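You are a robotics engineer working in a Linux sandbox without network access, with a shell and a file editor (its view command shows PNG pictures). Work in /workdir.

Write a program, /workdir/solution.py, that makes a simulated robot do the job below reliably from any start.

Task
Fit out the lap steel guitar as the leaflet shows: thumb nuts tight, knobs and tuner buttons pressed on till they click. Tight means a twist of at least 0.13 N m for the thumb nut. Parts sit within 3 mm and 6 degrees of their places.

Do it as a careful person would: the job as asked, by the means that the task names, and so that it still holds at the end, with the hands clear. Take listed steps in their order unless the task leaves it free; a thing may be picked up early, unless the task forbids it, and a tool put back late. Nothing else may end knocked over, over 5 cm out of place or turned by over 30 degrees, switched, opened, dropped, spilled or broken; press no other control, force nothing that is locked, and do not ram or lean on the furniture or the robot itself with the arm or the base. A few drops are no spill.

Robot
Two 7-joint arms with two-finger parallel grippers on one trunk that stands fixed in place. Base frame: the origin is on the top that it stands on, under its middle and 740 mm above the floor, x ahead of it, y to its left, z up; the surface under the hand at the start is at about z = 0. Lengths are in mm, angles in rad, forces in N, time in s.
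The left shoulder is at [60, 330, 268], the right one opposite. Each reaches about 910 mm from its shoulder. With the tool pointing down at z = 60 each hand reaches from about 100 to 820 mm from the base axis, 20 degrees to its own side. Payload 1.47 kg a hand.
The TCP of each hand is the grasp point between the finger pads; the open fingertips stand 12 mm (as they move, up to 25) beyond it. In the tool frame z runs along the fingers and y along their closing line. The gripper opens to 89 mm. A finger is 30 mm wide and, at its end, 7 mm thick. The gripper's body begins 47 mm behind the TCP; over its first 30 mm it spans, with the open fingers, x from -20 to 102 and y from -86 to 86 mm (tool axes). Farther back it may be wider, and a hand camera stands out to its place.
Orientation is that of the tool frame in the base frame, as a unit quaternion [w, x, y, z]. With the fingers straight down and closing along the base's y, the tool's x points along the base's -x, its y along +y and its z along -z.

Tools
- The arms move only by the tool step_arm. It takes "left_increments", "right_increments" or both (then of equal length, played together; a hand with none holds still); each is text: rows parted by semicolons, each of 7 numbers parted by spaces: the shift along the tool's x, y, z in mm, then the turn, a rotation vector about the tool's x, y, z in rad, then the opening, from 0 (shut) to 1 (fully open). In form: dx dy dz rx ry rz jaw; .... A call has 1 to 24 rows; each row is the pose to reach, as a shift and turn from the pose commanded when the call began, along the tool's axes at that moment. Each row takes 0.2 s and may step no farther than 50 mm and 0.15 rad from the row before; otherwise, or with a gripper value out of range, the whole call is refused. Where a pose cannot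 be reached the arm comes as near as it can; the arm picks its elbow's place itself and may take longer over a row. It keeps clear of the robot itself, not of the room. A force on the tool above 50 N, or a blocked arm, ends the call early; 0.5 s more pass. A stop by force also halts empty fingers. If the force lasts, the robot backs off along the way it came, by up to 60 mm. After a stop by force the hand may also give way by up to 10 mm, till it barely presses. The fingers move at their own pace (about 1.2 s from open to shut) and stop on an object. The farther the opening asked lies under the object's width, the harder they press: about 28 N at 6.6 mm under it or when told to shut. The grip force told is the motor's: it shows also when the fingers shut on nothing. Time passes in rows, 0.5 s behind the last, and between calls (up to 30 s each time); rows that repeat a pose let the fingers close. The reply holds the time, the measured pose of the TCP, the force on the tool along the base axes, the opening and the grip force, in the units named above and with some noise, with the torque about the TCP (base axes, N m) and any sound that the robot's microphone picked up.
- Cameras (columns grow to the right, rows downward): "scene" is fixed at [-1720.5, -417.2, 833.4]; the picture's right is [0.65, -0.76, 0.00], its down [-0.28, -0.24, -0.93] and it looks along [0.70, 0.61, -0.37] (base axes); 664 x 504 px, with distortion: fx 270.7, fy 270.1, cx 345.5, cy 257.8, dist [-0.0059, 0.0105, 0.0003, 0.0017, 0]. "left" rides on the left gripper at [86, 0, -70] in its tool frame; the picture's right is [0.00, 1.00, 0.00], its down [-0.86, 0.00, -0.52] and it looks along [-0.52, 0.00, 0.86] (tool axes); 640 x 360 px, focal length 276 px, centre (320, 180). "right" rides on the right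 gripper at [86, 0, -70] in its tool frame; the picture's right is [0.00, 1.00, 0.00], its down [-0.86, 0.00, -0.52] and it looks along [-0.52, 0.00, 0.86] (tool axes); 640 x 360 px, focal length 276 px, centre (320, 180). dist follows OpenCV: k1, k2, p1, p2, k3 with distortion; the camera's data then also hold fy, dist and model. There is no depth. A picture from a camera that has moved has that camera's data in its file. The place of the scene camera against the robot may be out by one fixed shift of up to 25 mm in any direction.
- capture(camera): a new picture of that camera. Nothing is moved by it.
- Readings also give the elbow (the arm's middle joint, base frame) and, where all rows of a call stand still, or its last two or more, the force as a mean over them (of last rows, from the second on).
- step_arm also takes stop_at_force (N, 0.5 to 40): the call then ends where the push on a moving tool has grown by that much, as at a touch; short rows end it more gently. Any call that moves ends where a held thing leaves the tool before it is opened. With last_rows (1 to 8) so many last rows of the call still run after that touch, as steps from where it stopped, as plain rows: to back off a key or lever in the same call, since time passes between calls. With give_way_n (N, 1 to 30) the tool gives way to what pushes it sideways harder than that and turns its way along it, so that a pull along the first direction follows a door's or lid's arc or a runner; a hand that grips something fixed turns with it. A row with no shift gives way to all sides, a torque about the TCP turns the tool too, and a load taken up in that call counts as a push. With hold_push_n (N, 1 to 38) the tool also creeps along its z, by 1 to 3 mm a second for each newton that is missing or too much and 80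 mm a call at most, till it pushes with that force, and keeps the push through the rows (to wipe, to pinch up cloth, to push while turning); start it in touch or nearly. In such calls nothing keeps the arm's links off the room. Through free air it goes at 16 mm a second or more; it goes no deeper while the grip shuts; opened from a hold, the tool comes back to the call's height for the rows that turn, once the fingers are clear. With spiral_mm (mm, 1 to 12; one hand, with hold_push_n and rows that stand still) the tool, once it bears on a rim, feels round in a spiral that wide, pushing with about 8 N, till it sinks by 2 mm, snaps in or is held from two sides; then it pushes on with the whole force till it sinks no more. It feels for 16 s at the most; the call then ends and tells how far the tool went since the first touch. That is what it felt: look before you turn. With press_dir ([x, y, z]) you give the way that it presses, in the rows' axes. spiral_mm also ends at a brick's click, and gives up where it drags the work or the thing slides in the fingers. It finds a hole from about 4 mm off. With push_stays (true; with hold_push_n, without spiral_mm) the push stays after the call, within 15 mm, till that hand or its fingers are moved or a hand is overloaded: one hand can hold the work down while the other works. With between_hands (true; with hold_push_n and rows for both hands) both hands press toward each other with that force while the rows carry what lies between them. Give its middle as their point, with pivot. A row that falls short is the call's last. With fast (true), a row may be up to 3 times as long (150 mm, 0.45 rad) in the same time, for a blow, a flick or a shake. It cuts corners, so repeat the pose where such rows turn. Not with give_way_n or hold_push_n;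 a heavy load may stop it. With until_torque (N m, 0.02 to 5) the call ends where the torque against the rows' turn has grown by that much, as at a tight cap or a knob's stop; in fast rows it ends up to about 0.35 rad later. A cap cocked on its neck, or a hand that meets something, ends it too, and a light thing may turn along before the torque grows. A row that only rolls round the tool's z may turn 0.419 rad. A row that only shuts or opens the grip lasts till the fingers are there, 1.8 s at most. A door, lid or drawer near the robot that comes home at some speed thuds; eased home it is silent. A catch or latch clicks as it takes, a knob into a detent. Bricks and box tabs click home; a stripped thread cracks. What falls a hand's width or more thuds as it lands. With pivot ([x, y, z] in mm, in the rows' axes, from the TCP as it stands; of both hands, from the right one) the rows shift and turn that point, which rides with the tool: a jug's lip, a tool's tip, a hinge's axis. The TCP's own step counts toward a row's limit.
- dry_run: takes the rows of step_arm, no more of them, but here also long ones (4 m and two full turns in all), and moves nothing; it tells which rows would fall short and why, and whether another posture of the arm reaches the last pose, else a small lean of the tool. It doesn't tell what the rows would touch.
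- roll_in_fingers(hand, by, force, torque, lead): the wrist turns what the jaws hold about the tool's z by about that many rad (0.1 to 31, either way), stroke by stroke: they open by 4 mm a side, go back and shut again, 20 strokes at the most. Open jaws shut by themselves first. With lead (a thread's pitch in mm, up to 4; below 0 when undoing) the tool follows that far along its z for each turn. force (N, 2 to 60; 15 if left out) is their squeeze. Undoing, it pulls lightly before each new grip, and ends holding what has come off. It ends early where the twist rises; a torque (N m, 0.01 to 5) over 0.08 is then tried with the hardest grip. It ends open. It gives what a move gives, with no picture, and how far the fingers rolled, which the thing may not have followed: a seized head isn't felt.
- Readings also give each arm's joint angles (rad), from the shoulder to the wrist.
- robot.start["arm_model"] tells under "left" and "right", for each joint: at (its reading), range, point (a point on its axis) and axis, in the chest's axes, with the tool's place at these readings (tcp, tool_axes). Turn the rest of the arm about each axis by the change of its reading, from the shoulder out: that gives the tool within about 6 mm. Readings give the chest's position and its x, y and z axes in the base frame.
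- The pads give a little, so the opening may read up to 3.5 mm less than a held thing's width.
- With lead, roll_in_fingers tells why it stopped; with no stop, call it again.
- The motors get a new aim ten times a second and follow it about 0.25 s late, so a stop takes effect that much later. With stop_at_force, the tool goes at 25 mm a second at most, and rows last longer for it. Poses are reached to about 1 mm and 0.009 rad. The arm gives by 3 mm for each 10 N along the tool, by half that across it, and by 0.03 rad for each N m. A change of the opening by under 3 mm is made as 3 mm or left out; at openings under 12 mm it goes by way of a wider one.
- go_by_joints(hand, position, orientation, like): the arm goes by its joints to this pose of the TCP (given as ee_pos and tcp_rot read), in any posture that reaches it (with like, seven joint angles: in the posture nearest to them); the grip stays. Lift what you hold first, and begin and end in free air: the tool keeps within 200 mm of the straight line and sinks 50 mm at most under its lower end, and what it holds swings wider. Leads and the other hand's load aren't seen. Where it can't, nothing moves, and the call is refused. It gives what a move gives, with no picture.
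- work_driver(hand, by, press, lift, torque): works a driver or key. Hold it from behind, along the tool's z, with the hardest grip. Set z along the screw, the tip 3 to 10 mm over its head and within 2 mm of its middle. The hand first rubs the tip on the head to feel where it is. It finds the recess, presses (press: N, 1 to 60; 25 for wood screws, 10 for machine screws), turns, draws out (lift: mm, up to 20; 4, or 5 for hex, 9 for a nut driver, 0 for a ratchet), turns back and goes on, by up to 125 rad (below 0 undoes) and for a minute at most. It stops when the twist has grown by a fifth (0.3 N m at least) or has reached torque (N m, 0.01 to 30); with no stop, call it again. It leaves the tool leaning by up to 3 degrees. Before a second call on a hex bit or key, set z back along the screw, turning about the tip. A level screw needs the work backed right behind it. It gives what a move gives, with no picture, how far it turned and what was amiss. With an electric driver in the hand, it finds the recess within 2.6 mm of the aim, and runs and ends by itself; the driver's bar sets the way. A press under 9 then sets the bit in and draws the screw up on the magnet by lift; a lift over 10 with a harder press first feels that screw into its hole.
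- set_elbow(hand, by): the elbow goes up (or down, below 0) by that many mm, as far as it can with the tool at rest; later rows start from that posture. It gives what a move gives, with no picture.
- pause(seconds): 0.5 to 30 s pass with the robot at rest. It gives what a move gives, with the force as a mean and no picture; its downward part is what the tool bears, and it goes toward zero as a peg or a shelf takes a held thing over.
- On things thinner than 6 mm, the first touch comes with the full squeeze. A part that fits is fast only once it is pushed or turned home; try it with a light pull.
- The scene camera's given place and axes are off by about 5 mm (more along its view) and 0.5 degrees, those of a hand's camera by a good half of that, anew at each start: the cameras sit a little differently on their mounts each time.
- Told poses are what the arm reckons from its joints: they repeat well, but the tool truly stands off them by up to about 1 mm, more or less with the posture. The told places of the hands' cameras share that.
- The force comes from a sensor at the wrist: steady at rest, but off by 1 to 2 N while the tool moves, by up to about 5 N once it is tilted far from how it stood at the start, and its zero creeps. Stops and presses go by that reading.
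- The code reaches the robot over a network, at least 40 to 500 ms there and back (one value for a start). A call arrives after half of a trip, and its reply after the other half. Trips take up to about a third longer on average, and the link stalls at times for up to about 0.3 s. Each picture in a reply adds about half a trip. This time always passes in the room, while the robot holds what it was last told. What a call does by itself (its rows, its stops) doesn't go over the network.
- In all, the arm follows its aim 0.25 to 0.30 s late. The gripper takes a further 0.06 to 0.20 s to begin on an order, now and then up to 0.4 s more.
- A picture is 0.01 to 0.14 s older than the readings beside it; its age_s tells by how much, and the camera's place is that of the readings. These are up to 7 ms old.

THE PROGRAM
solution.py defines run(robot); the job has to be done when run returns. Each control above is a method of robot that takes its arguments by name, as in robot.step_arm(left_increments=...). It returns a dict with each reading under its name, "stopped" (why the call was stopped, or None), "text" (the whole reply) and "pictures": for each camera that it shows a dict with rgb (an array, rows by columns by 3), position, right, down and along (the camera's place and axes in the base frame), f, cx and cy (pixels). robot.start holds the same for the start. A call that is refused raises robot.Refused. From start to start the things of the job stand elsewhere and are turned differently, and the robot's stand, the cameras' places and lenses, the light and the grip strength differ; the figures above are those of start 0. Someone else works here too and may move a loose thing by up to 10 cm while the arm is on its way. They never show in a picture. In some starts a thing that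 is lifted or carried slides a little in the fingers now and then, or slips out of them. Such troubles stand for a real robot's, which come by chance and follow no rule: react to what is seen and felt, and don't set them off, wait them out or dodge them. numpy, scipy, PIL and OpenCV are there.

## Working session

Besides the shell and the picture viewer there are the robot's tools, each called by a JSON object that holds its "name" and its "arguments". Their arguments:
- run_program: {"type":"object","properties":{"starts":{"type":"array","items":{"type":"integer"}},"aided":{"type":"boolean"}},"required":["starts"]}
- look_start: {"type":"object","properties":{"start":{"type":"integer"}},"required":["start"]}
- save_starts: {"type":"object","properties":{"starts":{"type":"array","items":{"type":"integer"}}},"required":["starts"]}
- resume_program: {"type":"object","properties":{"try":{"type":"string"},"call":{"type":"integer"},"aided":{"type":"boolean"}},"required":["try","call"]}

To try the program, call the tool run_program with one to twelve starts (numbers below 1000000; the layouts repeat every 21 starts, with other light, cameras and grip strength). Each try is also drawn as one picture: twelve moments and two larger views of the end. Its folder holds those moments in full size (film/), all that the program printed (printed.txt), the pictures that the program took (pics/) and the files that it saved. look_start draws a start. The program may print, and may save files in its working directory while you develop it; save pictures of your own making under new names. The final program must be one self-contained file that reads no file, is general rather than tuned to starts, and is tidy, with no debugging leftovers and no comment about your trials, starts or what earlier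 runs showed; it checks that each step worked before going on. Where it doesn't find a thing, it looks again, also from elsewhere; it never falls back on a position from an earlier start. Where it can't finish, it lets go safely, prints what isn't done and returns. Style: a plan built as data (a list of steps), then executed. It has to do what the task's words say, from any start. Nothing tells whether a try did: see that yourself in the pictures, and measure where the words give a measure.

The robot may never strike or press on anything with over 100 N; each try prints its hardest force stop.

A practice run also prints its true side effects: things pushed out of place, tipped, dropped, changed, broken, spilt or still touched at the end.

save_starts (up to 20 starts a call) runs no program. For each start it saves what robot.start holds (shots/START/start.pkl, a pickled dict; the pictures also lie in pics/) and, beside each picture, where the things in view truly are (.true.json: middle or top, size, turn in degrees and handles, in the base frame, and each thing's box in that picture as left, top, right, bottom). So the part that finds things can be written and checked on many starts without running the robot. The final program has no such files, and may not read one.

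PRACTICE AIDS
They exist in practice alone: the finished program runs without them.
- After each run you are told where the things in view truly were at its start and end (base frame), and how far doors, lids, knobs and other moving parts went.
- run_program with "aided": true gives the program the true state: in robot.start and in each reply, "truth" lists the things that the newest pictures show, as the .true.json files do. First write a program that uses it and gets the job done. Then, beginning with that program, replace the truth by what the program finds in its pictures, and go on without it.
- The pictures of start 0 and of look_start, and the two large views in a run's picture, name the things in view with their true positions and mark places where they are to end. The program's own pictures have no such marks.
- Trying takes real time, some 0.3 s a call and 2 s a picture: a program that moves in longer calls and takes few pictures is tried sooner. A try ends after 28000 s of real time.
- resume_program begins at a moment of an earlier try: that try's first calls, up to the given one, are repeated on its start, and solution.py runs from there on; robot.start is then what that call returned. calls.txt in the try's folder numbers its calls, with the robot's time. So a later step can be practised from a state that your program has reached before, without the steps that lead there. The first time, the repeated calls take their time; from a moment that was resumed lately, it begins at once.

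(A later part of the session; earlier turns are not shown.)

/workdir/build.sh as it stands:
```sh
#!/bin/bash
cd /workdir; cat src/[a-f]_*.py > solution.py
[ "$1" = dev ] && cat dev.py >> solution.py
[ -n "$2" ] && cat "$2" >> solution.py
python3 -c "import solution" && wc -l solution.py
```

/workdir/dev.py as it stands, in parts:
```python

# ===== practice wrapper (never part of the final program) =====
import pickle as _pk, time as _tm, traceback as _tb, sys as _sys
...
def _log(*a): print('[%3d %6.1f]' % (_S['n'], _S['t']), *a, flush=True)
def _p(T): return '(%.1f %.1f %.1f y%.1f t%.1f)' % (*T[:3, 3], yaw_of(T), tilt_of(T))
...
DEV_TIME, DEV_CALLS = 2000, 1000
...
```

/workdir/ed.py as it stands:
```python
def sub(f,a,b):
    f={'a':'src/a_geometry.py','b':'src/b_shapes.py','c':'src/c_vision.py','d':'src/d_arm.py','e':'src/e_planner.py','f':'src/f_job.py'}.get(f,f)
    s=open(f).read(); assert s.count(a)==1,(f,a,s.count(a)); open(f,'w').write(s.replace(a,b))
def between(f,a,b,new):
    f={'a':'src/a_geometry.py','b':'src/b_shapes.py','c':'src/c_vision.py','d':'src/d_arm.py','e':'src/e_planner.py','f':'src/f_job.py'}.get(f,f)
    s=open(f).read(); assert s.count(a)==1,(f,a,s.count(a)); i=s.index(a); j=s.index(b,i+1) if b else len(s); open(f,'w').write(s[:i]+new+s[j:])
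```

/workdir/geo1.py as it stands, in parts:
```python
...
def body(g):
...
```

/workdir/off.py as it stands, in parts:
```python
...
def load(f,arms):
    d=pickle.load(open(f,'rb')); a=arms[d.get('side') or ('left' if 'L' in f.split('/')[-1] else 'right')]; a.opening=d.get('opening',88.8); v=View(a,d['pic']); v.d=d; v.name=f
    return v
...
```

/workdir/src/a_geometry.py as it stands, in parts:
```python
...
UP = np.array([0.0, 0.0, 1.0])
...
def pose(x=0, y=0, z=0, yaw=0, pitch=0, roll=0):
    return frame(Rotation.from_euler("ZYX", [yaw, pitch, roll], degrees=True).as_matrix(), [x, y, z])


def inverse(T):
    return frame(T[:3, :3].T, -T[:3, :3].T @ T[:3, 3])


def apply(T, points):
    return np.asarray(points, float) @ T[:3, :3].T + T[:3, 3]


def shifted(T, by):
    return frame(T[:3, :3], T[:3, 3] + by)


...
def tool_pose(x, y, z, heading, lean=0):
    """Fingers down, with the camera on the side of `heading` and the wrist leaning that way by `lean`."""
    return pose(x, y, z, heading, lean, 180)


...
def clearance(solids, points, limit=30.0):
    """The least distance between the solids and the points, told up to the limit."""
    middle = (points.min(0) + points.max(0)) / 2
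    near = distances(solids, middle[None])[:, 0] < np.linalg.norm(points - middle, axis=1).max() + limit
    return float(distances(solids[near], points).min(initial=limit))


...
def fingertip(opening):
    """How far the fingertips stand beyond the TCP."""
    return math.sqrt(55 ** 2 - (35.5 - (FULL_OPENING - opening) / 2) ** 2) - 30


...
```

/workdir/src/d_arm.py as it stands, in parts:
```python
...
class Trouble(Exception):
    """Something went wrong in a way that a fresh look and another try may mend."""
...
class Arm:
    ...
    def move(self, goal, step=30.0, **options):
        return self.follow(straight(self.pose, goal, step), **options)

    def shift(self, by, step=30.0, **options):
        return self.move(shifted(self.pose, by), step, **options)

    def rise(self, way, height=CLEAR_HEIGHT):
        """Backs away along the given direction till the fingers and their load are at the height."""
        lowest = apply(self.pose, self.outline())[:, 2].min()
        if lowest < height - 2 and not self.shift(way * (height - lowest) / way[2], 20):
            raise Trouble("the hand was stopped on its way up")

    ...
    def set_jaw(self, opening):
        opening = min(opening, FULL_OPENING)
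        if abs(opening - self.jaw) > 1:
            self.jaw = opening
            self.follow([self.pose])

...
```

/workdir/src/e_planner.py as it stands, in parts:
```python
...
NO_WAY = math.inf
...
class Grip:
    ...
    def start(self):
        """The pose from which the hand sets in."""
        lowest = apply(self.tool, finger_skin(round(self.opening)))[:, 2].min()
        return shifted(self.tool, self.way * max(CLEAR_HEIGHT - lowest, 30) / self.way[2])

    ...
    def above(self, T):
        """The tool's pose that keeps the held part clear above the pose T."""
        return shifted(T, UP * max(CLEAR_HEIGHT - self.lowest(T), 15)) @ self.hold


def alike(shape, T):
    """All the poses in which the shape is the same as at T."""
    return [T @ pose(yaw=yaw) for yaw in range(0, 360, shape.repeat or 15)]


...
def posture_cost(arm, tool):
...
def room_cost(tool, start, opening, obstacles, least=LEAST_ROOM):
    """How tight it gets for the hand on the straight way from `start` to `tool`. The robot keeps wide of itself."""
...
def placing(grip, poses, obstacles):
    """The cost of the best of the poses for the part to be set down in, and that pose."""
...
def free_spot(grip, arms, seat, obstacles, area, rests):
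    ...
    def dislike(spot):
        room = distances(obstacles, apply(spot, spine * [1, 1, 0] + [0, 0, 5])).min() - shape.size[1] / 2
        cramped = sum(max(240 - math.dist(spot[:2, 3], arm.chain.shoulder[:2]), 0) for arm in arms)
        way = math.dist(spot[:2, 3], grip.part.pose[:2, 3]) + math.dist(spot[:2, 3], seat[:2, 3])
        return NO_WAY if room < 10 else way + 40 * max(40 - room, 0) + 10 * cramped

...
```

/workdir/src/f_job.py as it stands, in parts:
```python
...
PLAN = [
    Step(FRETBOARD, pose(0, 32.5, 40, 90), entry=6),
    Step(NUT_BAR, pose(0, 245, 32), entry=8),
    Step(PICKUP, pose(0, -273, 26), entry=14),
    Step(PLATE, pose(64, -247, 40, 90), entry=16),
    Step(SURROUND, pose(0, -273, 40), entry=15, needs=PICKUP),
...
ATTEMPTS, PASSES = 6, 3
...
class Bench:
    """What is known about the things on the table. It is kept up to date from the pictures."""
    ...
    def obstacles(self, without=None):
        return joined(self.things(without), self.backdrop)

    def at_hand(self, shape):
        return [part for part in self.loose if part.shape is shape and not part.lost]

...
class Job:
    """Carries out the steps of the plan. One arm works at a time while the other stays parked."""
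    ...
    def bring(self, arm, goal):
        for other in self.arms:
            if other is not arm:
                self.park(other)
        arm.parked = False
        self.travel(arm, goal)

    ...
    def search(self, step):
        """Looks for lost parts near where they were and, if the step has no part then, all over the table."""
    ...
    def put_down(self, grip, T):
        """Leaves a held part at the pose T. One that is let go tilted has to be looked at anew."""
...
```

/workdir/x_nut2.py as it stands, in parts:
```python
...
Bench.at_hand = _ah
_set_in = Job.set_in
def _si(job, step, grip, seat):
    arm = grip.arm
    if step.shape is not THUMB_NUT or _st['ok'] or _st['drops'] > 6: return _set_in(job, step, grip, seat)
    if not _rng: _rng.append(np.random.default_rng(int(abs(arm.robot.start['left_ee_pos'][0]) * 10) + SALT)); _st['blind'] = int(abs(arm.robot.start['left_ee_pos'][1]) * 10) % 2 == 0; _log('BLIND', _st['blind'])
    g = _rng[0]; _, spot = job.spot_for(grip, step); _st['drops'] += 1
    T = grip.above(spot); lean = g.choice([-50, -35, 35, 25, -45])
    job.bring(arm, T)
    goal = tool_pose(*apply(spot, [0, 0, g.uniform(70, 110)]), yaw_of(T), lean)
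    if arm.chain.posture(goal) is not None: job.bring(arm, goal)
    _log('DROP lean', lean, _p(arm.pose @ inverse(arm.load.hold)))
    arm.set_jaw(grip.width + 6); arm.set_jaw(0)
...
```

```bash
cd /workdir && python3 - <<'EOF'
from ed import *
sub('e',"return NO_WAY if room < 10 else way","return NO_WAY if room < 10 or cramped > 55 else way")
EOF
cat > x_wall.py <<'EOF'


# practice only: leaves a round part against the side of the body, over and over
_full = list(PLAN); _rng = []; _st = dict(push=False, n=0)
Bench.missing = lambda b, shape: sum(s.shape is shape and s not in b.fitted for s in _full) - len(b.at_hand(shape))
_at = Bench.at_hand
def _ah(b, shape):
    L = _at(b, shape)
    return [p for p in L if p.inspected] or L
Bench.at_hand = _ah
def _wall(b, y):
    for x in np.arange(-120, 0, 0.5):
        if clearance(b.body.solids, apply(b.body.pose, [[x, y, 10]])) < 0: return x
def _si(job, step, grip, seat):
    arm, b, g = grip.arm, job.bench, _rng[0]; _st['n'] += 1
    for _ in range(200):
        y = g.uniform(-330, 330); spot = b.body.pose @ pose(_wall(b, y) - 42, y)
        if clearance(b.obstacles(grip.part), apply(spot, [[0, 0, 8], [-30, 0, 8], [-50, 0, 8]])) < 24 or min(math.dist(spot[:2, 3], (60, k)) for k in (330, -330)) < 235: continue
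        c, T = placing(grip, alike(step.shape, spot), b.obstacles(grip.part))
        if T is not None: break
    if g.uniform() < 0.4: job.put_down(grip, T); grip.part.lost = True; _log('PUT upright')
    else:
        job.bring(arm, grip.above(T)); lean = g.choice([-50, -45])
        for h in g.permutation(np.arange(0, 360, 30)):
            goal = tool_pose(*apply(spot, [0, 0, 60]), h, lean)
            if posture_cost(arm, goal) < 30 and room_cost(goal, shifted(goal, 40 * UP), 30, b.obstacles(grip.part)) < 20: job.bring(arm, goal); break
        _log('DROP', _p(arm.pose @ inverse(arm.load.hold))); _st['push'] = True
        arm.set_jaw(grip.width + 6); arm.set_jaw(0)
    _st['push'] = True
    raise Trouble('practice')
Job.set_in = _si
_ch = Job.choose
def _c(job, step):
    b = job.bench
    if _st['push']:
        _st['push'] = False; part = b.at_hand(step.shape)[0]; m = apply(part.pose, part.shape.middle)
        gap = clearance(b.body.solids, apply(part.pose, part.shape.skin), 90); x = apply(inverse(b.body.pose), m)[0]
        if part.inspected and 3 < gap < 80 and m[2] < 15 and x < 0:
            for arm in sorted(job.arms, key=lambda a: a.parked):
                for h in (90, -90):
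                    T = tool_pose(m[0] - 24, m[1], 3 + fingertip(0), h); E = shifted(T, [gap + 24, 0, 0])
                    if posture_cost(arm, T) + posture_cost(arm, E) + room_cost(T, shifted(T, 60 * UP), 0, b.obstacles()) < 60 and not part.lost:
                        arm.set_jaw(0); job.bring(arm, shifted(T, 80 * UP)); arm.move(T, 5, stop_at_force=4)
                        ext = m[0] - apply(part.pose, part.shape.skin)[:, 0].min()
                        arm.shift([24 - 7 - ext + gap - _rng[0].uniform(0, 2), 0, 0], 2, stop_at_force=2.5); arm.shift([-8, 0, 0]); arm.rise(UP)
                        part.pose = shifted(part.pose, [gap, 0, 0]); part.lost = True; _log('PUSHED', gap)
            job.search(step)
    return _ch(job, step)
Job.choose = _c
_rec = Job.recover
def _r(job, step): _rec(job, step); job.shunned = []
Job.recover = _r
_sv = Job.survey
def _s(job, n):
    _sv(job, n); k = int(abs(job.arms[0].robot.start['left_ee_pos'][0]) * 10) + SALT; _rng.append(np.random.default_rng(k))
    PLAN[:] = [replace([_full[6], _full[8], _full[10], _full[6], _full[10]][k % 5], needs=None)]; _full[_full.index([_full[6], _full[8], _full[10], _full[6], _full[10]][k % 5])] = PLAN[0]
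Job.survey = _s
_po = pinch_out
def pinch_out(*a):
    o = _po(*a); _log('PINCH', None if o is None else (o[0].side, _p(o[1]), round(o[2], 1), o[3])); return o
ATTEMPTS = 14; PASSES = 1; SALT = 1; DEV_TIME, DEV_CALLS = 700, 600
EOF
./build.sh dev x_wall.py; (timeout 550 python3 t_right.py 5 2 > o3.txt 2>&1 &); echo started
```

```text
2195 solution.py
started
```

{"name": "run_program", "arguments": {"starts": [1,3,8,9,11,16], "aided": true}}

```text
start 1: the program crashed; ended at 86 s after 44 calls; force stops 0; side effects: steel thumb1 is still touched; picture: runs/041_start1/film.png
truly, at the start (base frame, mm): fretboard middle [260.0, 235.0, 15.0], turned -90.0 degrees; pickup middle [235.0, -42.0, 15.0], turned -5.0 degrees; pickup surround middle [205.0, -149.0, 5.0], turned 23.0 degrees; control plate middle [109.0, -76.0, 14.0], turned -96.0 degrees; lap steel body middle [372.0, 55.0, 30.0], turned -90.0 degrees; long batten rest middle [260.0, 235.0, 6.0], turned -90.0 degrees; leaflet middle [598.0, 87.0, 133.0], turned -94.0 degrees; packet of strings middle [330.0, 570.0, 9.0], turned -82.0 degrees; tin of wax middle [330.0, -470.0, 16.0], turned -90.0 degrees
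truly, at the end (base frame, mm): fretboard middle [260.0, 235.0, 15.0], turned -90.0 degrees; pickup middle [235.0, -42.0, 15.0], turned -5.0 degrees; pickup surround middle [205.0, -149.0, 5.0], turned 23.0 degrees; control plate middle [109.0, -76.0, 14.0], turned -96.0 degrees; bridge middle [240.0, -277.0, 9.0], turned 20.0 degrees; thumb nut middle [104.0, -164.0, 7.0], turned -104.0 degrees; thumb nut middle [279.0, -388.0, 83.0], turned -89.0 degrees; control knob middle [172.0, 1.0, 9.0], turned -68.0 degrees; control knob middle [175.0, -72.0, 9.0], turned -84.0 degrees; tuner button middle [162.0, 418.0, 10.0], turned -124.0 degrees; tuner button middle [163.0, 374.0, 10.0], turned -86.0 degrees; tuner button middle [104.0, 161.0, 10.0], turned -62.0 degrees; tuner button middle [174.0, 191.0, 10.0], turned -101.0 degrees; tin of wax middle [330.0, -470.0, 16.0], turned -90.0 degrees; packet of strings middle [330.0, 570.0, 9.0], turned -82.0 degrees; short batten rest middle [109.0, -76.0, 6.0], turned -96.0 degrees
.5]     find bone nut bar 8 (164.2 77.6 0.0 y100.7 t0.0) 0.75(f0.75 s6.54 c0.94) 
[ 34   47.5]     find control knob 8 (172.0 1.0 0.0 y-0.0 t0.0) 0.83(f0.83 s3.88 c0.92)  ; (174.4 -71.6 0.0 y0.0 t0.0) 0.81(f0.81 s6.63 c0.91) 
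[ 34   47.5]     find thumb nut 8 (103.6 -164.6 -0.0 y0.0 t0.0) 0.77(f0.77 s4.83 c0.92)  ; (278.6 -388.5 0.0 y0.0 t0.0) 0.72(f0.72 s3.09 c0.96) 
[ 34   47.5]     find tuner button 8 (161.9 418.5 -0.0 y-0.0 t0.0) 0.82(f0.82 s2.18 c0.85) err[-0.1  0.5 -0.5] tilt 0 ; (162.6 374.1 0.0 y-0.0 t0.0) 0.80(f0.80 s4.76 c0.81) err[-0.4  0.1 -0.5] tilt 0 ; (103.4 161.6 0.0 y-0.0 t0.0) 0.75(f0.75 s4.72 c0.77) err[-0.6  0.6 -0.5] tilt 0 ; (139.3 138.7 0.0 y0.0 t0.0) 0.74(f0.74 s4.77 c0.84) err[ 35.3 -22.3  -0.5] tilt 0 ; (55.1 152.3 0.0 y0.0 t0.0) 0.74(f0.74 s3.08 c0.77) err[-48.9  -8.7  -0.5] tilt 0 ; (174.1 191.7 0.0 y-0.0 t0.0) 0.73(f0.73 s5.17 c0.82) err[ 0.1  0.7 -0.5] tilt 0
[ 34   47.5]   survey body (372.0 55.0 -0.0 y-0.0 t0.0) err[-0.  0. -0.] tilt 0 mounts [array([ 1.89, -0.12, -3.82]), array([ 1.59,  1.26, -1.92])] (cpu 26.6)
[ 34   47.5]   choose right thumb nut at (278.6 -388.5 0.0 y0.0 t0.0) tool (278.6 -388.5 29.0 y-15.0 t180.0) lean 0 w 18 open 34  
[ 38   78.0]     find thumb nut 1 (278.6 -388.9 0.0 y-0.0 t0.0) 0.69(f0.69 s1.00 c0.89) err[-0.4 -0.9  0. ] tilt 0
[ 42   82.7]     find thumb nut 1 (278.0 -388.5 0.0 y-0.0 t0.0) 0.72(f0.72 s0.97 c0.88) err[-1.  -0.5  0. ] tilt 0
[ 44   85.8]   take True opening 17.2 
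Traceback (most recent call last):
  File "solution.py", line 2125, in run
    try: _run(_Bot(robot))
         ~~~~^^^^^^^^^^^^^
  File "solution.py", line 2030, in run
    job.work()
    ~~~~~~~~^^
  File "solution.py", line 2022, in work
    self.carry_out(step)
    ~~~~~~~~~~~~~~^^^^^^
  File "solution.py", line 2066, in f
    try: out = g(self, *a, **k)
               ~^^^^^^^^^^^^^^^
  File "solution.py", line 1971, in carry_out
    self.fit(step)
    ~~~~~~~~^^^^^^
  File "solution.py", line 1779, in fit
    elif self.set_in(step, grip, seat):
         ~~~~~~~~~~~^^^^^^^^^^^^^^^^^^
  File "solution.py", line 2157, in _si
    job.bring(arm, grip.above(T)); lean = g.choice([-50, -45])
                              ^
UnboundLocalError: cannot access local variable 'T' where it is not associated with a value

start 3: the program crashed; ended at 87 s after 44 calls; force stops 0; side effects: steel thumb0 is still touched; picture: runs/041_start3/film.png
truly, at the start (base frame, mm): fretboard middle [210.0, 285.0, 15.0], turned -90.0 degrees; bone nut bar middle [127.0, 116.0, 12.0], turned 21.0 degrees; pickup middle [188.0, 11.0, 15.0], turned 7.0 degrees; pickup surround middle [184.0, -96.0, 5.0], turned 8.0 degrees; control plate middle [90.0, -118.0, 14.0], turned -79.0 degrees; bridge middle [199.0, -252.0, 9.0], turned 9.0 degrees; lap steel body middle [322.0, 105.0, 30.0], turned -90.0 degrees; leaflet middle [525.0, 242.0, 133.0], turned -92.0 degrees; packet of strings middle [280.0, 620.0, 9.0], turned -82.0 degrees
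truly, at the end (base frame, mm): fretboard middle [210.0, 285.0, 15.0], turned -90.0 degrees; bone nut bar middle [127.0, 116.0, 12.0], turned 21.0 degrees; pickup middle [188.0, 11.0, 15.0], turned 7.0 degrees; pickup surround middle [184.0, -96.0, 5.0], turned 8.0 degrees; control plate middle [90.0, -118.0, 14.0], turned -79.0 degrees; bridge middle [199.0, -252.0, 9.0], turned 9.0 degrees; thumb nut middle [196.0, -172.0, 84.0], turned -119.0 degrees; control knob middle [87.0, 11.0, 9.0], turned -91.0 degrees; control knob middle [87.0, -29.0, 9.0], turned -99.0 degrees; tuner button middle [127.0, 446.0, 10.0], turned -84.0 degrees; tuner button middle [96.0, 259.0, 10.0], turned -59.0 degrees; tuner button middle [38.0, 229.0, 10.0], turned -69.0 degrees; short batten rest middle [90.0, -118.0, 6.0], turned -79.0 degrees; lap steel body middle [322.0, 105.0, 30.0], turned -90.0 degrees; packet of strings middle [280.0, 620.0, 9.0], turned -82.0 degrees; tin of wax middle [280.0, -420.0, 16.0], turned -90.0 degrees
00) err[-0.8  0.4 -0.5] tilt 0
[ 34   47.1]     find control knob 8 (86.6 11.3 0.0 y0.0 t0.0) 0.67(f0.67 s4.01 c0.86)  ; (86.7 -28.8 0.0 y-0.0 t0.0) 0.53(f0.53 s4.37 c0.84) 
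[ 34   47.1]     find thumb nut 8 (49.2 -241.7 -0.0 y0.0 t0.0) 0.67(f0.67 s3.84 c0.95) err[ 0.2  0.3 -0. ] tilt 0 ; (196.0 -170.8 0.0 y0.0 t0.0) 0.63(f0.63 s5.23 c0.98) err[-0.   1.2  0. ] tilt 0
[ 34   47.1]     find tuner button 8 (127.3 447.1 -0.0 y-0.0 t0.0) 0.77(f0.77 s1.90 c0.96) err[ 0.3  1.1 -0.5] tilt 0 ; (66.5 159.3 0.0 y-0.0 t0.0) 0.61(f0.61 s3.43 c0.92) err[ 28.5 -69.7  -0.5] tilt 0 ; (95.3 259.6 -0.0 y0.0 t0.0) 0.60(f0.60 s4.47 c0.85) err[-0.7  0.6 -0.5] tilt 0 ; (99.6 201.2 -0.0 y-0.0 t0.0) 0.60(f0.60 s4.43 c0.84) err[  3.6 -57.8  -0.5] tilt 0 ; (64.3 95.5 0.0 y0.0 t0.0) 0.59(f0.59 s3.72 c0.91) err[  26.3 -133.5   -0.5] tilt 0 ; (36.8 229.9 -0.0 y-0.0 t0.0) 0.54(f0.54 s3.12 c0.90) err[-1.2  0.9 -0.5] tilt 0
[ 34   47.1]   survey body (321.7 105.4 -0.0 y-0.0 t0.0) err[-0.3  0.4 -0. ] tilt 0 mounts [array([ 0.08,  3.22, -1.52]), array([ 0.82,  1.77, -4.1 ])] (cpu 25.9)
[ 34   47.1]   choose right thumb nut at (196.0 -170.8 0.0 y0.0 t0.0) tool (196.0 -170.8 29.0 y15.0 t180.0) lean 0 w 18 open 34  
[ 38   78.7]     find thumb nut 1 (196.0 -171.5 0.0 y-0.0 t0.0) 0.66(f0.66 s1.00 c0.92) err[0.  0.5 0. ] tilt 0
[ 42   83.7]     find thumb nut 1 (196.4 -171.4 0.0 y-0.0 t0.0) 0.74(f0.74 s0.97 c0.89) err[0.4 0.6 0. ] tilt 0
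[ 44   86.7]   take True opening 17.9 
Traceback (most recent call last):
  File "solution.py", line 2125, in run
    try: _run(_Bot(robot))
         ~~~~^^^^^^^^^^^^^
  File "solution.py", line 2030, in run
    job.work()
    ~~~~~~~~^^
  File "solution.py", line 2022, in work
    self.carry_out(step)
    ~~~~~~~~~~~~~~^^^^^^
  File "solution.py", line 2066, in f
    try: out = g(self, *a, **k)
               ~^^^^^^^^^^^^^^^
  File "solution.py", line 1971, in carry_out
    self.fit(step)
    ~~~~~~~~^^^^^^
  File "solution.py", line 1779, in fit
    elif self.set_in(step, grip, seat):
         ~~~~~~~~~~~^^^^^^^^^^^^^^^^^^
  File "solution.py", line 2157, in _si
    job.bring(arm, grip.above(T)); lean = g.choice([-50, -45])
                              ^
UnboundLocalError: cannot access local variable 'T' where it is not associated with a value

start 8: the program crashed; ended at 91 s after 44 calls; force stops 0; side effects: steel knob0 is still touched; picture: runs/041_start8/film.png
truly, at the start (base frame, mm): fretboard middle [260.0, 135.0, 15.0], turned -90.0 degrees; bone nut bar middle [188.0, -17.0, 12.0], turned 16.0 degrees; pickup middle [258.0, -130.0, 15.0], turned 0.0 degrees; pickup surround middle [214.0, -237.0, 5.0], turned 0.0 degrees; control plate middle [89.0, -133.0, 14.0], turned -68.0 degrees; bridge middle [230.0, -400.0, 9.0], turned 11.0 degrees; leaflet middle [595.0, -1.0, 133.0], turned -87.0 degrees; lap steel body middle [372.0, -45.0, 30.0], turned -90.0 degrees; tin of wax middle [330.0, -570.0, 16.0], turned -90.0 degrees
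truly, at the end (base frame, mm): fretboard middle [260.0, 135.0, 15.0], turned -90.0 degrees; bone nut bar middle [188.0, -17.0, 12.0], turned 16.0 degrees; pickup middle [258.0, -130.0, 15.0], turned 0.0 degrees; pickup surround middle [214.0, -237.0, 5.0], turned 0.0 degrees; control plate middle [89.0, -133.0, 14.0], turned -68.0 degrees; bridge middle [230.0, -400.0, 9.0], turned 11.0 degrees; control knob middle [166.0, -109.0, 85.0], turned -105.0 degrees; control knob middle [181.0, -154.0, 9.0], turned -68.0 degrees; tuner button middle [61.0, 194.0, 10.0], turned -89.0 degrees; tuner button middle [106.0, 191.0, 10.0], turned -114.0 degrees; tuner button middle [96.0, 142.0, 10.0], turned -83.0 degrees; tuner button middle [149.0, 124.0, 10.0], turned -84.0 degrees; tuner button middle [191.0, 103.0, 10.0], turned -96.0 degrees; short batten rest middle [89.0, -133.0, 6.0], turned -68.0 degrees; lap steel body middle [372.0, -45.0, 30.0], turned -90.0 degrees; long batten rest middle [260.0, 135.0, 6.0], turned -90.0 degrees
trol knob 8 (167.1 -109.8 0.0 y-0.0 t0.0) 0.84(f0.84 s5.37 c0.91)  ; (181.0 -154.0 0.0 y-0.0 t0.0) 0.82(f0.82 s4.84 c0.90) 
[ 34   48.6]     find thumb nut 8 (298.9 -485.8 0.0 y0.0 t0.0) 0.81(f0.81 s3.07 c0.95) err[ 115.9 -148.8    0. ] tilt 0 ; (182.3 -336.9 -0.0 y-0.0 t0.0) 0.75(f0.75 s4.09 c0.94) err[-0.7  0.1 -0. ] tilt 0
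[ 34   48.6]     find tuner button 8 (149.5 124.4 0.0 y0.0 t0.0) 0.73(f0.73 s5.13 c0.84) err[ 0.5  0.4 -0.5] tilt 0 ; (190.7 102.3 0.0 y0.0 t0.0) 0.72(f0.72 s6.34 c0.84) err[-0.3 -0.7 -0.5] tilt 0 ; (95.5 141.6 0.0 y0.0 t0.0) 0.72(f0.72 s5.29 c0.79) err[-0.5 -0.4 -0.5] tilt 0 ; (60.9 193.7 0.0 y-0.0 t0.0) 0.72(f0.72 s4.18 c0.80) err[-0.1 -0.3 -0.5] tilt 0 ; (136.0 29.6 0.0 y-0.0 t0.0) 0.72(f0.72 s3.78 c0.82) err[-55.  -73.4  -0.5] tilt 0 ; (105.9 190.4 0.0 y-0.0 t0.0) 0.70(f0.70 s4.89 c0.82) err[-0.1 -0.6 -0.5] tilt 0
[ 34   48.6]   survey body (372.0 -45.3 -0.0 y-0.1 t0.0) err[-0.  -0.3 -0. ] tilt 0 mounts [array([-2.52, -3.14,  5.76]), array([-3.15,  2.07, -7.56])] (cpu 26.6)
[ 34   48.6]   choose right control knob at (167.1 -109.8 0.0 y-0.0 t0.0) tool (167.1 -109.8 30.5 y75.0 t180.0) lean 0 w 23 open 39  
[ 38   81.5]     find control knob 1 (167.2 -109.6 0.0 y-0.0 t0.0) 0.77(f0.77 s1.00 c0.98) err[0.2 0.4 0. ] tilt 0
[ 42   87.0]     find control knob 1 (167.2 -109.8 0.0 y0.0 t0.0) 0.71(f0.71 s0.96 c0.94) err[0.2 0.2 0. ] tilt 0
[ 44   90.5]   take True opening 22.8 
Traceback (most recent call last):
  File "solution.py", line 2125, in run
    try: _run(_Bot(robot))
         ~~~~^^^^^^^^^^^^^
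  File "solution.py", line 2030, in run
    job.work()
    ~~~~~~~~^^
  File "solution.py", line 2022, in work
    self.carry_out(step)
    ~~~~~~~~~~~~~~^^^^^^
  File "solution.py", line 2066, in f
    try: out = g(self, *a, **k)
               ~^^^^^^^^^^^^^^^
  File "solution.py", line 1971, in carry_out
    self.fit(step)
    ~~~~~~~~^^^^^^
  File "solution.py", line 1779, in fit
    elif self.set_in(step, grip, seat):
         ~~~~~~~~~~~^^^^^^^^^^^^^^^^^^
  File "solution.py", line 2155, in _si
    if g.uniform() < 0.4: job.put_down(grip, T); grip.part.lost = True; _log('PUT upright')
                                             ^
UnboundLocalError: cannot access local variable 'T' where it is not associated with a value

start 9: the program crashed; ended at 87 s after 43 calls; force stops 0; side effects: steel button5 is still touched; picture: runs/041_start9/film.png
truly, at the start (base frame, mm): fretboard middle [210.0, 185.0, 15.0], turned -90.0 degrees; pickup middle [204.0, -86.0, 15.0], turned 10.0 degrees; pickup surround middle [154.0, -193.0, 5.0], turned -12.0 degrees; control plate middle [74.0, -115.0, 14.0], turned -72.0 degrees; control knob middle [139.0, -95.0, 9.0], turned -72.0 degrees; leaflet middle [527.0, 39.0, 133.0], turned -88.0 degrees; lap steel body middle [322.0, 5.0, 30.0], turned -90.0 degrees
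truly, at the end (base frame, mm): fretboard middle [210.0, 185.0, 15.0], turned -90.0 degrees; bone nut bar middle [92.0, 52.0, 12.0], turned 8.0 degrees; pickup middle [204.0, -86.0, 15.0], turned 10.0 degrees; pickup surround middle [154.0, -193.0, 5.0], turned -12.0 degrees; control plate middle [74.0, -115.0, 14.0], turned -72.0 degrees; bridge middle [189.0, -361.0, 9.0], turned 29.0 degrees; thumb nut middle [158.0, -285.0, 7.0], turned -112.0 degrees; control knob middle [129.0, 26.0, 9.0], turned -78.0 degrees; control knob middle [139.0, -95.0, 9.0], turned -72.0 degrees; tuner button middle [28.0, 232.0, 10.0], turned -60.0 degrees; tuner button middle [134.0, 235.0, 10.0], turned -94.0 degrees; tuner button middle [104.0, 189.0, 10.0], turned -75.0 degrees; tuner button middle [152.0, 132.0, 10.0], turned -90.0 degrees; tuner button middle [146.0, 87.0, 86.0], turned -78.0 degrees; long batten rest middle [210.0, 185.0, 6.0], turned -90.0 degrees; short batten rest middle [74.0, -115.0, 6.0], turned -72.0 degrees
 8 (128.3 25.6 0.0 y-0.0 t0.0) 0.71(f0.71 s4.20 c0.82) err[-10.7 120.6   0. ] tilt 0 ; (137.8 -95.7 0.0 y-0.0 t0.0) 0.69(f0.69 s6.32 c0.82) err[-1.2 -0.7  0. ] tilt 0
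[ 34   48.8]     find thumb nut 8 (10.2 -214.8 0.0 y-0.0 t0.0) 0.72(f0.72 s1.73 c0.91) err[-147.8   70.2    0. ] tilt 0 ; (157.5 -284.6 0.0 y0.0 t0.0) 0.65(f0.65 s3.88 c0.93) err[-0.5  0.4  0. ] tilt 0
[ 34   48.8]     find tuner button 8 (133.0 235.3 -0.0 y-0.0 t0.0) 0.68(f0.68 s5.70 c0.86) err[-1.   0.3 -0.5] tilt 0 ; (102.9 189.0 0.0 y-0.0 t0.0) 0.67(f0.67 s4.72 c0.81) err[-1.1 -0.  -0.5] tilt 0 ; (151.5 132.1 0.0 y-0.0 t0.0) 0.67(f0.67 s4.76 c0.91) err[ 47.5 -56.9  -0.5] tilt 0 ; (144.7 87.4 0.0 y0.0 t0.0) 0.64(f0.64 s6.67 c0.86) err[  40.7 -101.6   -0.5] tilt 0 ; (27.3 231.9 -0.0 y0.0 t0.0) 0.58(f0.58 s3.57 c0.75) err[-0.7 -0.1 -0.5] tilt 0 ; (39.4 155.8 0.0 y-0.0 t0.0) 0.55(f0.55 s2.42 c0.71) err[-0.6 -0.2 -0.5] tilt 0
[ 34   48.8]   survey body (321.6 5.1 -0.0 y-0.0 t0.0) err[-0.4  0.1 -0. ] tilt 0 mounts [array([ 0.8 , -1.36, -4.62]), array([-0.02,  1.81,  1.5 ])] (cpu 27.1)
[ 34   48.8]   choose left tuner button at (144.7 87.4 0.0 y0.0 t0.0) tool (144.7 87.4 30.0 y0.0 t180.0) lean 0 w 16 open 32  
[ 37   79.2]     find tuner button 1 (145.4 87.7 0.0 y-0.0 t0.0) 0.82(f0.82 s1.00 c0.88) err[ 0.4 -0.3 -0.5] tilt 0
[ 41   84.2]     find tuner button 1 (145.2 87.9 0.0 y-0.0 t0.0) 0.68(f0.68 s0.94 c0.65) err[ 0.2 -0.1 -0.5] tilt 0
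[ 43   87.4]   take True opening 15.7 
Traceback (most recent call last):
  File "solution.py", line 2125, in run
    try: _run(_Bot(robot))
         ~~~~^^^^^^^^^^^^^
  File "solution.py", line 2030, in run
    job.work()
    ~~~~~~~~^^
  File "solution.py", line 2022, in work
    self.carry_out(step)
    ~~~~~~~~~~~~~~^^^^^^
  File "solution.py", line 2066, in f
    try: out = g(self, *a, **k)
               ~^^^^^^^^^^^^^^^
  File "solution.py", line 1971, in carry_out
    self.fit(step)
    ~~~~~~~~^^^^^^
  File "solution.py", line 1779, in fit
    elif self.set_in(step, grip, seat):
         ~~~~~~~~~~~^^^^^^^^^^^^^^^^^^
  File "solution.py", line 2157, in _si
    job.bring(arm, grip.above(T)); lean = g.choice([-50, -45])
                              ^
UnboundLocalError: cannot access local variable 'T' where it is not associated with a value

start 11: the program crashed; ended at 98 s after 44 calls; force stops 0; side effects: steel thumb1 is still touched; picture: runs/041_start11/film.png
truly, at the start (base frame, mm): fretboard middle [260.0, 235.0, 15.0], turned -90.0 degrees; bone nut bar middle [140.0, -30.0, 12.0], turned 10.0 degrees; pickup middle [231.0, -36.0, 15.0], turned 6.0 degrees; pickup surround middle [250.0, -139.0, 5.0], turned -1.0 degrees; control plate middle [163.0, -157.0, 14.0], turned -74.0 degrees; lap steel body middle [372.0, 55.0, 30.0], turned -90.0 degrees; leaflet middle [600.0, 64.0, 133.0], turned -88.0 degrees; tin of wax middle [330.0, -470.0, 16.0], turned -90.0 degrees; packet of strings middle [330.0, 570.0, 9.0], turned -82.0 degrees
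truly, at the end (base frame, mm): fretboard middle [260.0, 235.0, 15.0], turned -90.0 degrees; bone nut bar middle [140.0, -30.0, 12.0], turned 10.0 degrees; pickup middle [231.0, -36.0, 15.0], turned 6.0 degrees; pickup surround middle [250.0, -139.0, 5.0], turned -1.0 degrees; control plate middle [163.0, -157.0, 14.0], turned -74.0 degrees; bridge middle [245.0, -280.0, 9.0], turned 9.0 degrees; thumb nut middle [268.0, -375.0, 83.0], turned -98.0 degrees; control knob middle [184.0, -11.0, 9.0], turned -118.0 degrees; control knob middle [183.0, -66.0, 9.0], turned -88.0 degrees; tuner button middle [114.0, 259.0, 10.0], turned -116.0 degrees; tuner button middle [54.0, 227.0, 10.0], turned -123.0 degrees; tuner button middle [97.0, 175.0, 10.0], turned -62.0 degrees; tin of wax middle [330.0, -470.0, 16.0], turned -90.0 degrees; short batten rest middle [163.0, -157.0, 6.0], turned -74.0 degrees; packet of strings middle [330.0, 570.0, 9.0], turned -82.0 degrees; lap steel body middle [372.0, 55.0, 30.0], turned -90.0 degrees
-0.5 -0.5] tilt 0
[ 34   57.0]     find control knob 8 (184.3 -11.0 0.0 y-0.0 t0.0) 0.82(f0.82 s3.86 c0.93)  ; (182.6 -66.5 0.0 y0.0 t0.0) 0.80(f0.80 s6.68 c0.89) 
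[ 34   57.0]     find thumb nut 8 (94.6 -179.3 0.0 y0.0 t0.0) 0.80(f0.80 s4.84 c0.94) err[-173.4  196.7    0. ] tilt 0 ; (267.5 -375.5 0.0 y-0.0 t0.0) 0.70(f0.70 s3.34 c0.98) err[-0.5  0.5  0. ] tilt 0
[ 34   57.0]     find tuner button 8 (97.0 174.8 0.0 y-0.0 t0.0) 0.75(f0.75 s4.70 c0.80) err[ 0.  -0.2 -0.5] tilt 0 ; (185.5 101.8 0.0 y-0.0 t0.0) 0.73(f0.73 s6.04 c0.89) err[ 88.5 -73.2  -0.5] tilt 0 ; (147.5 120.8 0.0 y-0.0 t0.0) 0.73(f0.73 s5.12 c0.87) err[ 50.5 -54.2  -0.5] tilt 0 ; (113.7 259.3 0.0 y-0.0 t0.0) 0.71(f0.71 s4.72 c0.94) err[-0.3  0.3 -0.5] tilt 0 ; (107.9 131.5 0.0 y-0.0 t0.0) 0.68(f0.68 s5.20 c0.83) err[ 10.9 -43.5  -0.5] tilt 0 ; (53.7 227.6 0.0 y-0.0 t0.0) 0.67(f0.67 s3.75 c0.75) err[-0.3  0.6 -0.5] tilt 0
[ 34   57.0]   survey body (371.8 55.1 -0.0 y0.0 t0.0) err[-0.2  0.1 -0. ] tilt 0 mounts [array([-0.79, -0.52, -4.04]), array([-2.92, -0.75, -1.44])] (cpu 25.8)
[ 34   57.0]   choose right thumb nut at (267.5 -375.5 0.0 y-0.0 t0.0) tool (267.5 -375.5 29.0 y-30.0 t180.0) lean 0 w 18 open 34  
[ 38   88.0]     find thumb nut 1 (267.5 -375.7 0.0 y0.0 t0.0) 0.67(f0.67 s0.99 c0.90) err[-0.5  0.3  0. ] tilt 0
[ 42   94.0]     find thumb nut 1 (267.6 -376.0 0.0 y-0.0 t0.0) 0.74(f0.74 s0.97 c0.89) err[-0.4 -0.   0. ] tilt 0
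[ 44   97.8]   take True opening 16.4 
Traceback (most recent call last):
  File "solution.py", line 2125, in run
    try: _run(_Bot(robot))
         ~~~~^^^^^^^^^^^^^
  File "solution.py", line 2030, in run
    job.work()
    ~~~~~~~~^^
  File "solution.py", line 2022, in work
    self.carry_out(step)
    ~~~~~~~~~~~~~~^^^^^^
  File "solution.py", line 2066, in f
    try: out = g(self, *a, **k)
               ~^^^^^^^^^^^^^^^
  File "solution.py", line 1971, in carry_out
    self.fit(step)
    ~~~~~~~~^^^^^^
  File "solution.py", line 1779, in fit
    elif self.set_in(step, grip, seat):
         ~~~~~~~~~~~^^^^^^^^^^^^^^^^^^
  File "solution.py", line 2157, in _si
    job.bring(arm, grip.above(T)); lean = g.choice([-50, -45])
                              ^
UnboundLocalError: cannot access local variable 'T' where it is not associated with a value

start 16: the program crashed; ended at 114 s after 62 calls; force stops 0; side effects: steel thumb0 is still touched; picture: runs/041_start16/film.png
truly, at the start (base frame, mm): fretboard middle [260.0, 135.0, 15.0], turned -90.0 degrees; bone nut bar middle [150.0, -58.0, 12.0], turned 0.0 degrees; pickup middle [248.0, -147.0, 15.0], turned -11.0 degrees; pickup surround middle [214.0, -272.0, 5.0], turned -5.0 degrees; control plate middle [108.0, -224.0, 14.0], turned -97.0 degrees; bridge middle [248.0, -401.0, 9.0], turned 9.0 degrees; thumb nut middle [193.0, -348.0, 7.0], turned -103.0 degrees; control knob middle [195.0, -91.0, 9.0], turned -84.0 degrees; control knob middle [189.0, -150.0, 9.0], turned -71.0 degrees; tuner button middle [68.0, 227.0, 10.0], turned -70.0 degrees; tuner button middle [78.0, 166.0, 10.0], turned -72.0 degrees; tuner button middle [99.0, 69.0, 10.0], turned -84.0 degrees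; tuner button middle [150.0, 1.0, 10.0], turned -109.0 degrees; tuner button middle [109.0, 33.0, 10.0], turned -57.0 degrees; tuner button middle [154.0, 82.0, 10.0], turned -99.0 degrees; leaflet middle [601.0, -71.0, 133.0], turned -86.0 degrees
truly, at the end (base frame, mm): fretboard middle [260.0, 135.0, 15.0], turned -90.0 degrees; bone nut bar middle [150.0, -58.0, 12.0], turned 0.0 degrees; pickup middle [248.0, -147.0, 15.0], turned -11.0 degrees; pickup surround middle [214.0, -272.0, 5.0], turned -5.0 degrees; control plate middle [108.0, -223.0, 14.0], turned -97.0 degrees; bridge middle [248.0, -401.0, 9.0], turned 9.0 degrees; thumb nut middle [101.0, -125.0, 83.0], turned -13.0 degrees; thumb nut middle [139.0, -378.0, 7.0], turned -119.0 degrees; control knob middle [195.0, -91.0, 9.0], turned -84.0 degrees; control knob middle [189.0, -150.0, 9.0], turned -71.0 degrees; tuner button middle [68.0, 227.0, 10.0], turned -70.0 degrees; tuner button middle [78.0, 166.0, 10.0], turned -72.0 degrees; tuner button middle [99.0, 69.0, 10.0], turned -84.0 degrees; tuner button middle [150.0, 1.0, 10.0], turned -109.0 degrees; tuner button middle [109.0, 33.0, 10.0], turned -57.0 degrees; tuner button middle [154.0, 82.0, 10.0], turned -99.0 degrees
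[-0.6 -0.  -0.5] tilt 0 ; (149.5 0.8 0.0 y-0.0 t0.0) 0.79(f0.79 s3.81 c0.81) err[-0.5 -0.2 -0.5] tilt 0 ; (108.6 33.6 0.0 y0.0 t0.0) 0.78(f0.78 s4.18 c0.78) err[-0.4  0.6 -0.5] tilt 0 ; (98.3 69.5 0.0 y-0.0 t0.0) 0.76(f0.76 s5.36 c0.79) err[-0.7  0.5 -0.5] tilt 0
[ 35   47.2]   survey body (371.8 -44.7 0.0 y0.0 t0.0)  mounts [array([-1.29, -0.35,  1.53]), array([0.37, 3.11, 2.18])] (cpu 27.3)
[ 35   47.2]   choose right thumb nut at (193.5 -347.6 -0.0 y-0.0 t0.0) tool (198.8 -356.7 30.0 y-60.0 t155.0) lean 25 w 18 open 34 RELAY 1 
[ 39   79.4]     find thumb nut 1 (193.3 -348.2 -0.0 y0.0 t0.0) 0.78(f0.78 s0.96 c0.73) err[ 0.3 -0.2 -0. ] tilt 0
[ 43   85.1]     find thumb nut 1 (193.1 -347.8 0.0 y-0.0 t0.0) 0.46(f0.78 s0.94 c0.09) err[0.1 0.2 0. ] tilt 0
[ 45   88.4]   take True opening 17.9 
[ 46   88.4]     see thumb nut fit 0.89 share 0.73 d [-0.25 -0.13 -0.02] [ 0.01 -0.59 -0.01] err[-0.3  0.7  0. ] tilt 0
[ 51   99.5]   lower gap -0.14 at (100.0 -125.0 0.0 y90.0 t0.0) off [0.36 0.29] F [0.2 0.1 0.1] 
[ 53  103.0]   choose right thumb nut at (100.4 -124.7 0.0 y89.7 t0.0) tool (100.4 -124.7 29.0 y59.7 t180.0) lean 0 w 18 open 34  
[ 56  106.1]     find thumb nut 1 (101.2 -124.4 0.0 y-0.0 t0.0) 0.78(f0.78 s1.00 c0.91) err[0.2 0.6 0. ] tilt 0
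[ 60  111.1]     find thumb nut 1 (100.9 -124.7 0.0 y89.7 t0.0) 0.80(f0.80 s0.97 c0.86) err[-0.1  0.3  0. ] tilt 0
[ 62  114.2]   take True opening 17.3 
Traceback (most recent call last):
  File "solution.py", line 2125, in run
    try: _run(_Bot(robot))
         ~~~~^^^^^^^^^^^^^
  File "solution.py", line 2030, in run
    job.work()
    ~~~~~~~~^^
  File "solution.py", line 2022, in work
    self.carry_out(step)
    ~~~~~~~~~~~~~~^^^^^^
  File "solution.py", line 2066, in f
    try: out = g(self, *a, **k)
               ~^^^^^^^^^^^^^^^
  File "solution.py", line 1971, in carry_out
    self.fit(step)
    ~~~~~~~~^^^^^^
  File "solution.py", line 1779, in fit
    elif self.set_in(step, grip, seat):
         ~~~~~~~~~~~^^^^^^^^^^^^^^^^^^
  File "solution.py", line 2155, in _si
    if g.uniform() < 0.4: job.put_down(grip, T); grip.part.lost = True; _log('PUT upright')
                                             ^
UnboundLocalError: cannot access local variable 'T' where it is not associated with a value
```

```bash
cd /workdir && cat o3.txt | cut -c1-220 && python3 - <<'EOF'
from ed import *
f='x_wall.py'
sub(f,"def _si(job, step, grip, seat):\n","_set_in = Job.set_in\ndef _si(job, step, grip, seat):\n    if not step.shape.round: return _set_in(job, step, grip, seat)\n")
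sub(f,"[[0, 0, 8], [-30, 0, 8], [-50, 0, 8]])) < 24","[[0, 0, 8], [-20, 0, 8]])) < 19")
sub(f,"    for _ in range(200):\n","    T = None\n    for _ in range(300):\n")
sub(f,"    if g.uniform() < 0.4:","    if T is None: raise Trouble('practice: no spot')\n    if g.uniform() < 0.4:")
between(f,"    PLAN[:] = [replace","Job.survey","    PLAN[:] = [_full[i] for i in (0, 2, 4, 5, [6, 8, 10, 6, 10][k % 5])]; PLAN[-1].needs = None\n")
sub(f,"700, 600","950, 800")
sub(f,"    if _st['push']:\n","    if _st['push'] and b.at_hand(step.shape):\n")
EOF
./build.sh dev x_wall.py
```

```text
13 1s tuner button roll 90 at [175. 214.   8.] gap 10: | l62 L35 r1 ->(200,125,9.3 t0 L54) | l0 L0 r0 SEAT
16 3s tuner button roll 180 at [216. 239.  19.] gap 30: | l102 L35 r2 ->(275,334,20.3 t90 L54) | l57 L35 r1 ->(200,125,9.3 t0 L54) | l0 L0 r0 SEAT
18 1s thumb nut roll 90 at [ 303. -299.   49.] gap 16: | r99 L0 r2 ->(207,-125,8.8 t89 L0) | r56 L24 r1 ->(198,-125,15.8 t9 L54) | r0 L0 r0 SEAT
5 2s thumb nut roll 180 at [ 171. -217.   14.] gap 30: | r102 L35 r2 ->(250,-68,19.3 t90 L54) | r57 L35 r1 ->(250,-75,14.3 t0 L54) | r0 L0 r0 SEAT
15 1s control knob roll 90 at [134.  -6.  11.] gap 30: | l56 L35 r1 ->(250,-75,10.3 t0 L54) | r0 L0 r0 SEAT
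14 1s control knob roll 180 at [ 231. -193.   18.] gap 30: | r102 L35 r2 ->(250,-141,16.8 t90 L54) | r57 L34 r1 ->(250,-150,10.3 t0 L54) | r0 L0 r0 SEAT
5 1s pickup roll 90 at [ 296. -168.   51.] gap 30: | r68 L24 r1 ->(250,-47,5.3 t10 L54) | r1 L0 r0 SEAT
13 1s pickup roll 180 at [ 344. -278.   69.] gap 30: | r115 L35 r2 ->(250,-60,17.3 t90 L54) | r69 L35 r1 ->(250,-75,3.3 t0 L54) | r1 L0 r0 SEAT
15 0s bone nut bar roll 90 at [358. 256.  44.] gap 30: | l69 L24 r1 ->(176,51,6.1 t10 L54) | l0 L0 r0 SEAT
0 1s bone nut bar roll 180 at [226. 164.  23.] gap 30: | r121 L52 r2 ->(250,36,17.9 t92 L35) | l69 L34 r1 ->(250,50,5.1 t1 L54) | l1 L0 r0 SEAT
3 2s bridge roll 90 at [ 268. -221.   53.] gap 30: | r69 L35 r1 ->(125,100,11.3 t0 L54) | r3 L0 r0 SEAT
13 1s bridge roll 160 at [ 305. -400.   56.] gap 30: | r116 L35 r2 ->(250,-42,20.4 t110 L54) | r70 L35 r1 ->(250,-47,10.1 t20 L54) | r1 L0 r0 SEAT
2 0s pickup surround roll 12 at [ 232. -167.    4.] gap 7: | l67 L0 r1 ->(225,-50,4.4 t12 L0) | r1 L0 r0 SEAT
12 0s control plate roll 15 at [ 298. -225.   44.] gap 30: | r66 L0 r1 ->(250,-125,3.6 t15 L0) | r1 L0 r0 SEAT
14 10s pickup surround roll 180 at [ 361. -329.   49.] gap 19: | r157 L0 r3 DEAD ->(250,-150,9.0 t180 L0) | r157 L0 r3 DEAD ->(250,-150,9.0 t180 L0) | r157 L0 r3 DEAD ->(250,-150,9.0 t180 L0) | r157 L0 r3 DEAD ->(250,-15
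2 9s control plate roll 180 at [ 365. -182.   44.] gap 26: | r158 L0 r3 DEAD ->(325,-375,4.0 t179 L0) | r157 L0 r3 DEAD ->(325,-375,4.0 t179 L0) | r157 L0 r3 DEAD ->(325,-375,4.0 t179 L0) | r157 L0 r3 DEAD ->(325,-375,4.
18 0s tuner button roll 90 at [ 41. 257.   8.] gap 18: | **NONE
11 1s tuner button roll 180 at [184. 328.  19.] gap 30: | l102 L35 r2 ->(250,40,20.3 t90 L54) | l56 L34 r1 ->(250,49,9.3 t0 L54) | l0 L0 r0 SEAT
2 3s thumb nut roll 90 at [ 275. -253.    9.] gap 10: | r115 L0 r2 ->(329,-370,8.8 t90 L0) | r56 L35 r1 ->(225,-100,14.3 t0 L54) | r0 L0 r0 SEAT
17 2s thumb nut roll 180 at [ 389. -380.   54.] gap 30: | r102 L35 r2 ->(250,-118,19.3 t90 L55) | r56 L35 r1 ->(250,-125,14.3 t0 L54) | r0 L0 r0 SEAT
0 1s control knob roll 90 at [ 363. -103.   51.] gap 30: | r56 L35 r1 ->(250,-75,10.3 t0 L54) | r0 L0 r0 SEAT
6 2s control knob roll 180 at [ 350. -133.   58.] gap 30: | r102 L35 r2 ->(250,-16,16.8 t90 L54) | r56 L35 r1 ->(275,0,10.3 t0 L54) | r0 L0 r0 SEAT
14 2s pickup roll 90 at [ 259. -134.   11.] gap 30: | l111 L0 r2 ->(289,-75,11.0 t90 L0) | r69 L35 r1 ->(275,-75,3.3 t0 L54) | r0 L0 r0 SEAT
1 1s pickup roll 180 at [265. -30.  29.] gap 28: | r115 L35 r2 ->(250,-10,17.3 t90 L54) | r71 L35 r1 ->(250,-24,3.3 t0 L54) | r1 L0 r0 SEAT
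9 2s bone nut bar roll 90 at [249. 231.   4.] gap 6: | l121 L0 r2 ->(261,150,4.0 t90 L0) | l71 L35 r1 ->(250,150,5.3 t0 L54) | l1 L0 r0 SEAT
14 1s bone nut bar roll 180 at [218.  13.  23.] gap 30: | r129 L35 r2 ->(208,41,24.3 t90 L55) | l69 L35 r1 ->(200,125,5.3 t0 L54) | l1 L0 r0 SEAT
7 3s bridge roll 90 at [ 284. -324.   53.] gap 30: | r69 L34 r1 ->(200,-150,11.3 t0 L54) | r1 L0 r0 SEAT
10 1s bridge roll 160 at [ 364. -336.   56.] gap 30: | r156 L0 r3 ->(252,-152,15.9 t159 L0) | r114 L35 r2 ->(250,-42,14.6 t70 L54) | l68 L24 r1 ->(250,-150,11.5 t0 L45) | r0 L0 r0 SEAT
9 1s pickup surround roll 12 at [ 244. -231.   44.] gap 30: | r69 L25 r1 ->(199,-24,4.4 t12 L25) | r0 L0 r0 SEAT
3 1s control plate roll 15 at [ 339. -141.   44.] gap 11: | l67 L0 r1 ->(200,49,3.6 t14 L0) | r1 L0 r0 SEAT
17 36s pickup surround roll 180 at [ 370. -295.   49.] gap 30: | r158 L0 r3 DEAD ->(275,-100,9.0 t180 L0) | r157 L0 r3 DEAD ->(275,-100,9.0 t180 L0) | r157 L0 r3 DEAD ->(275,-100,9.0 t180 L0) | r157 L0 r3 DEAD ->(275,-10
12 36s control plate roll 180 at [ 421. -347.   44.] gap 10: | r164 L0 r3 DEAD ->(250,-150,4.0 t180 L0) | r157 L0 r3 DEAD ->(250,-150,4.0 t179 L0) | r157 L0 r3 DEAD ->(250,-150,4.0 t179 L0) | r157 L0 r3 DEAD ->(250,-150,
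2199 solution.py
```

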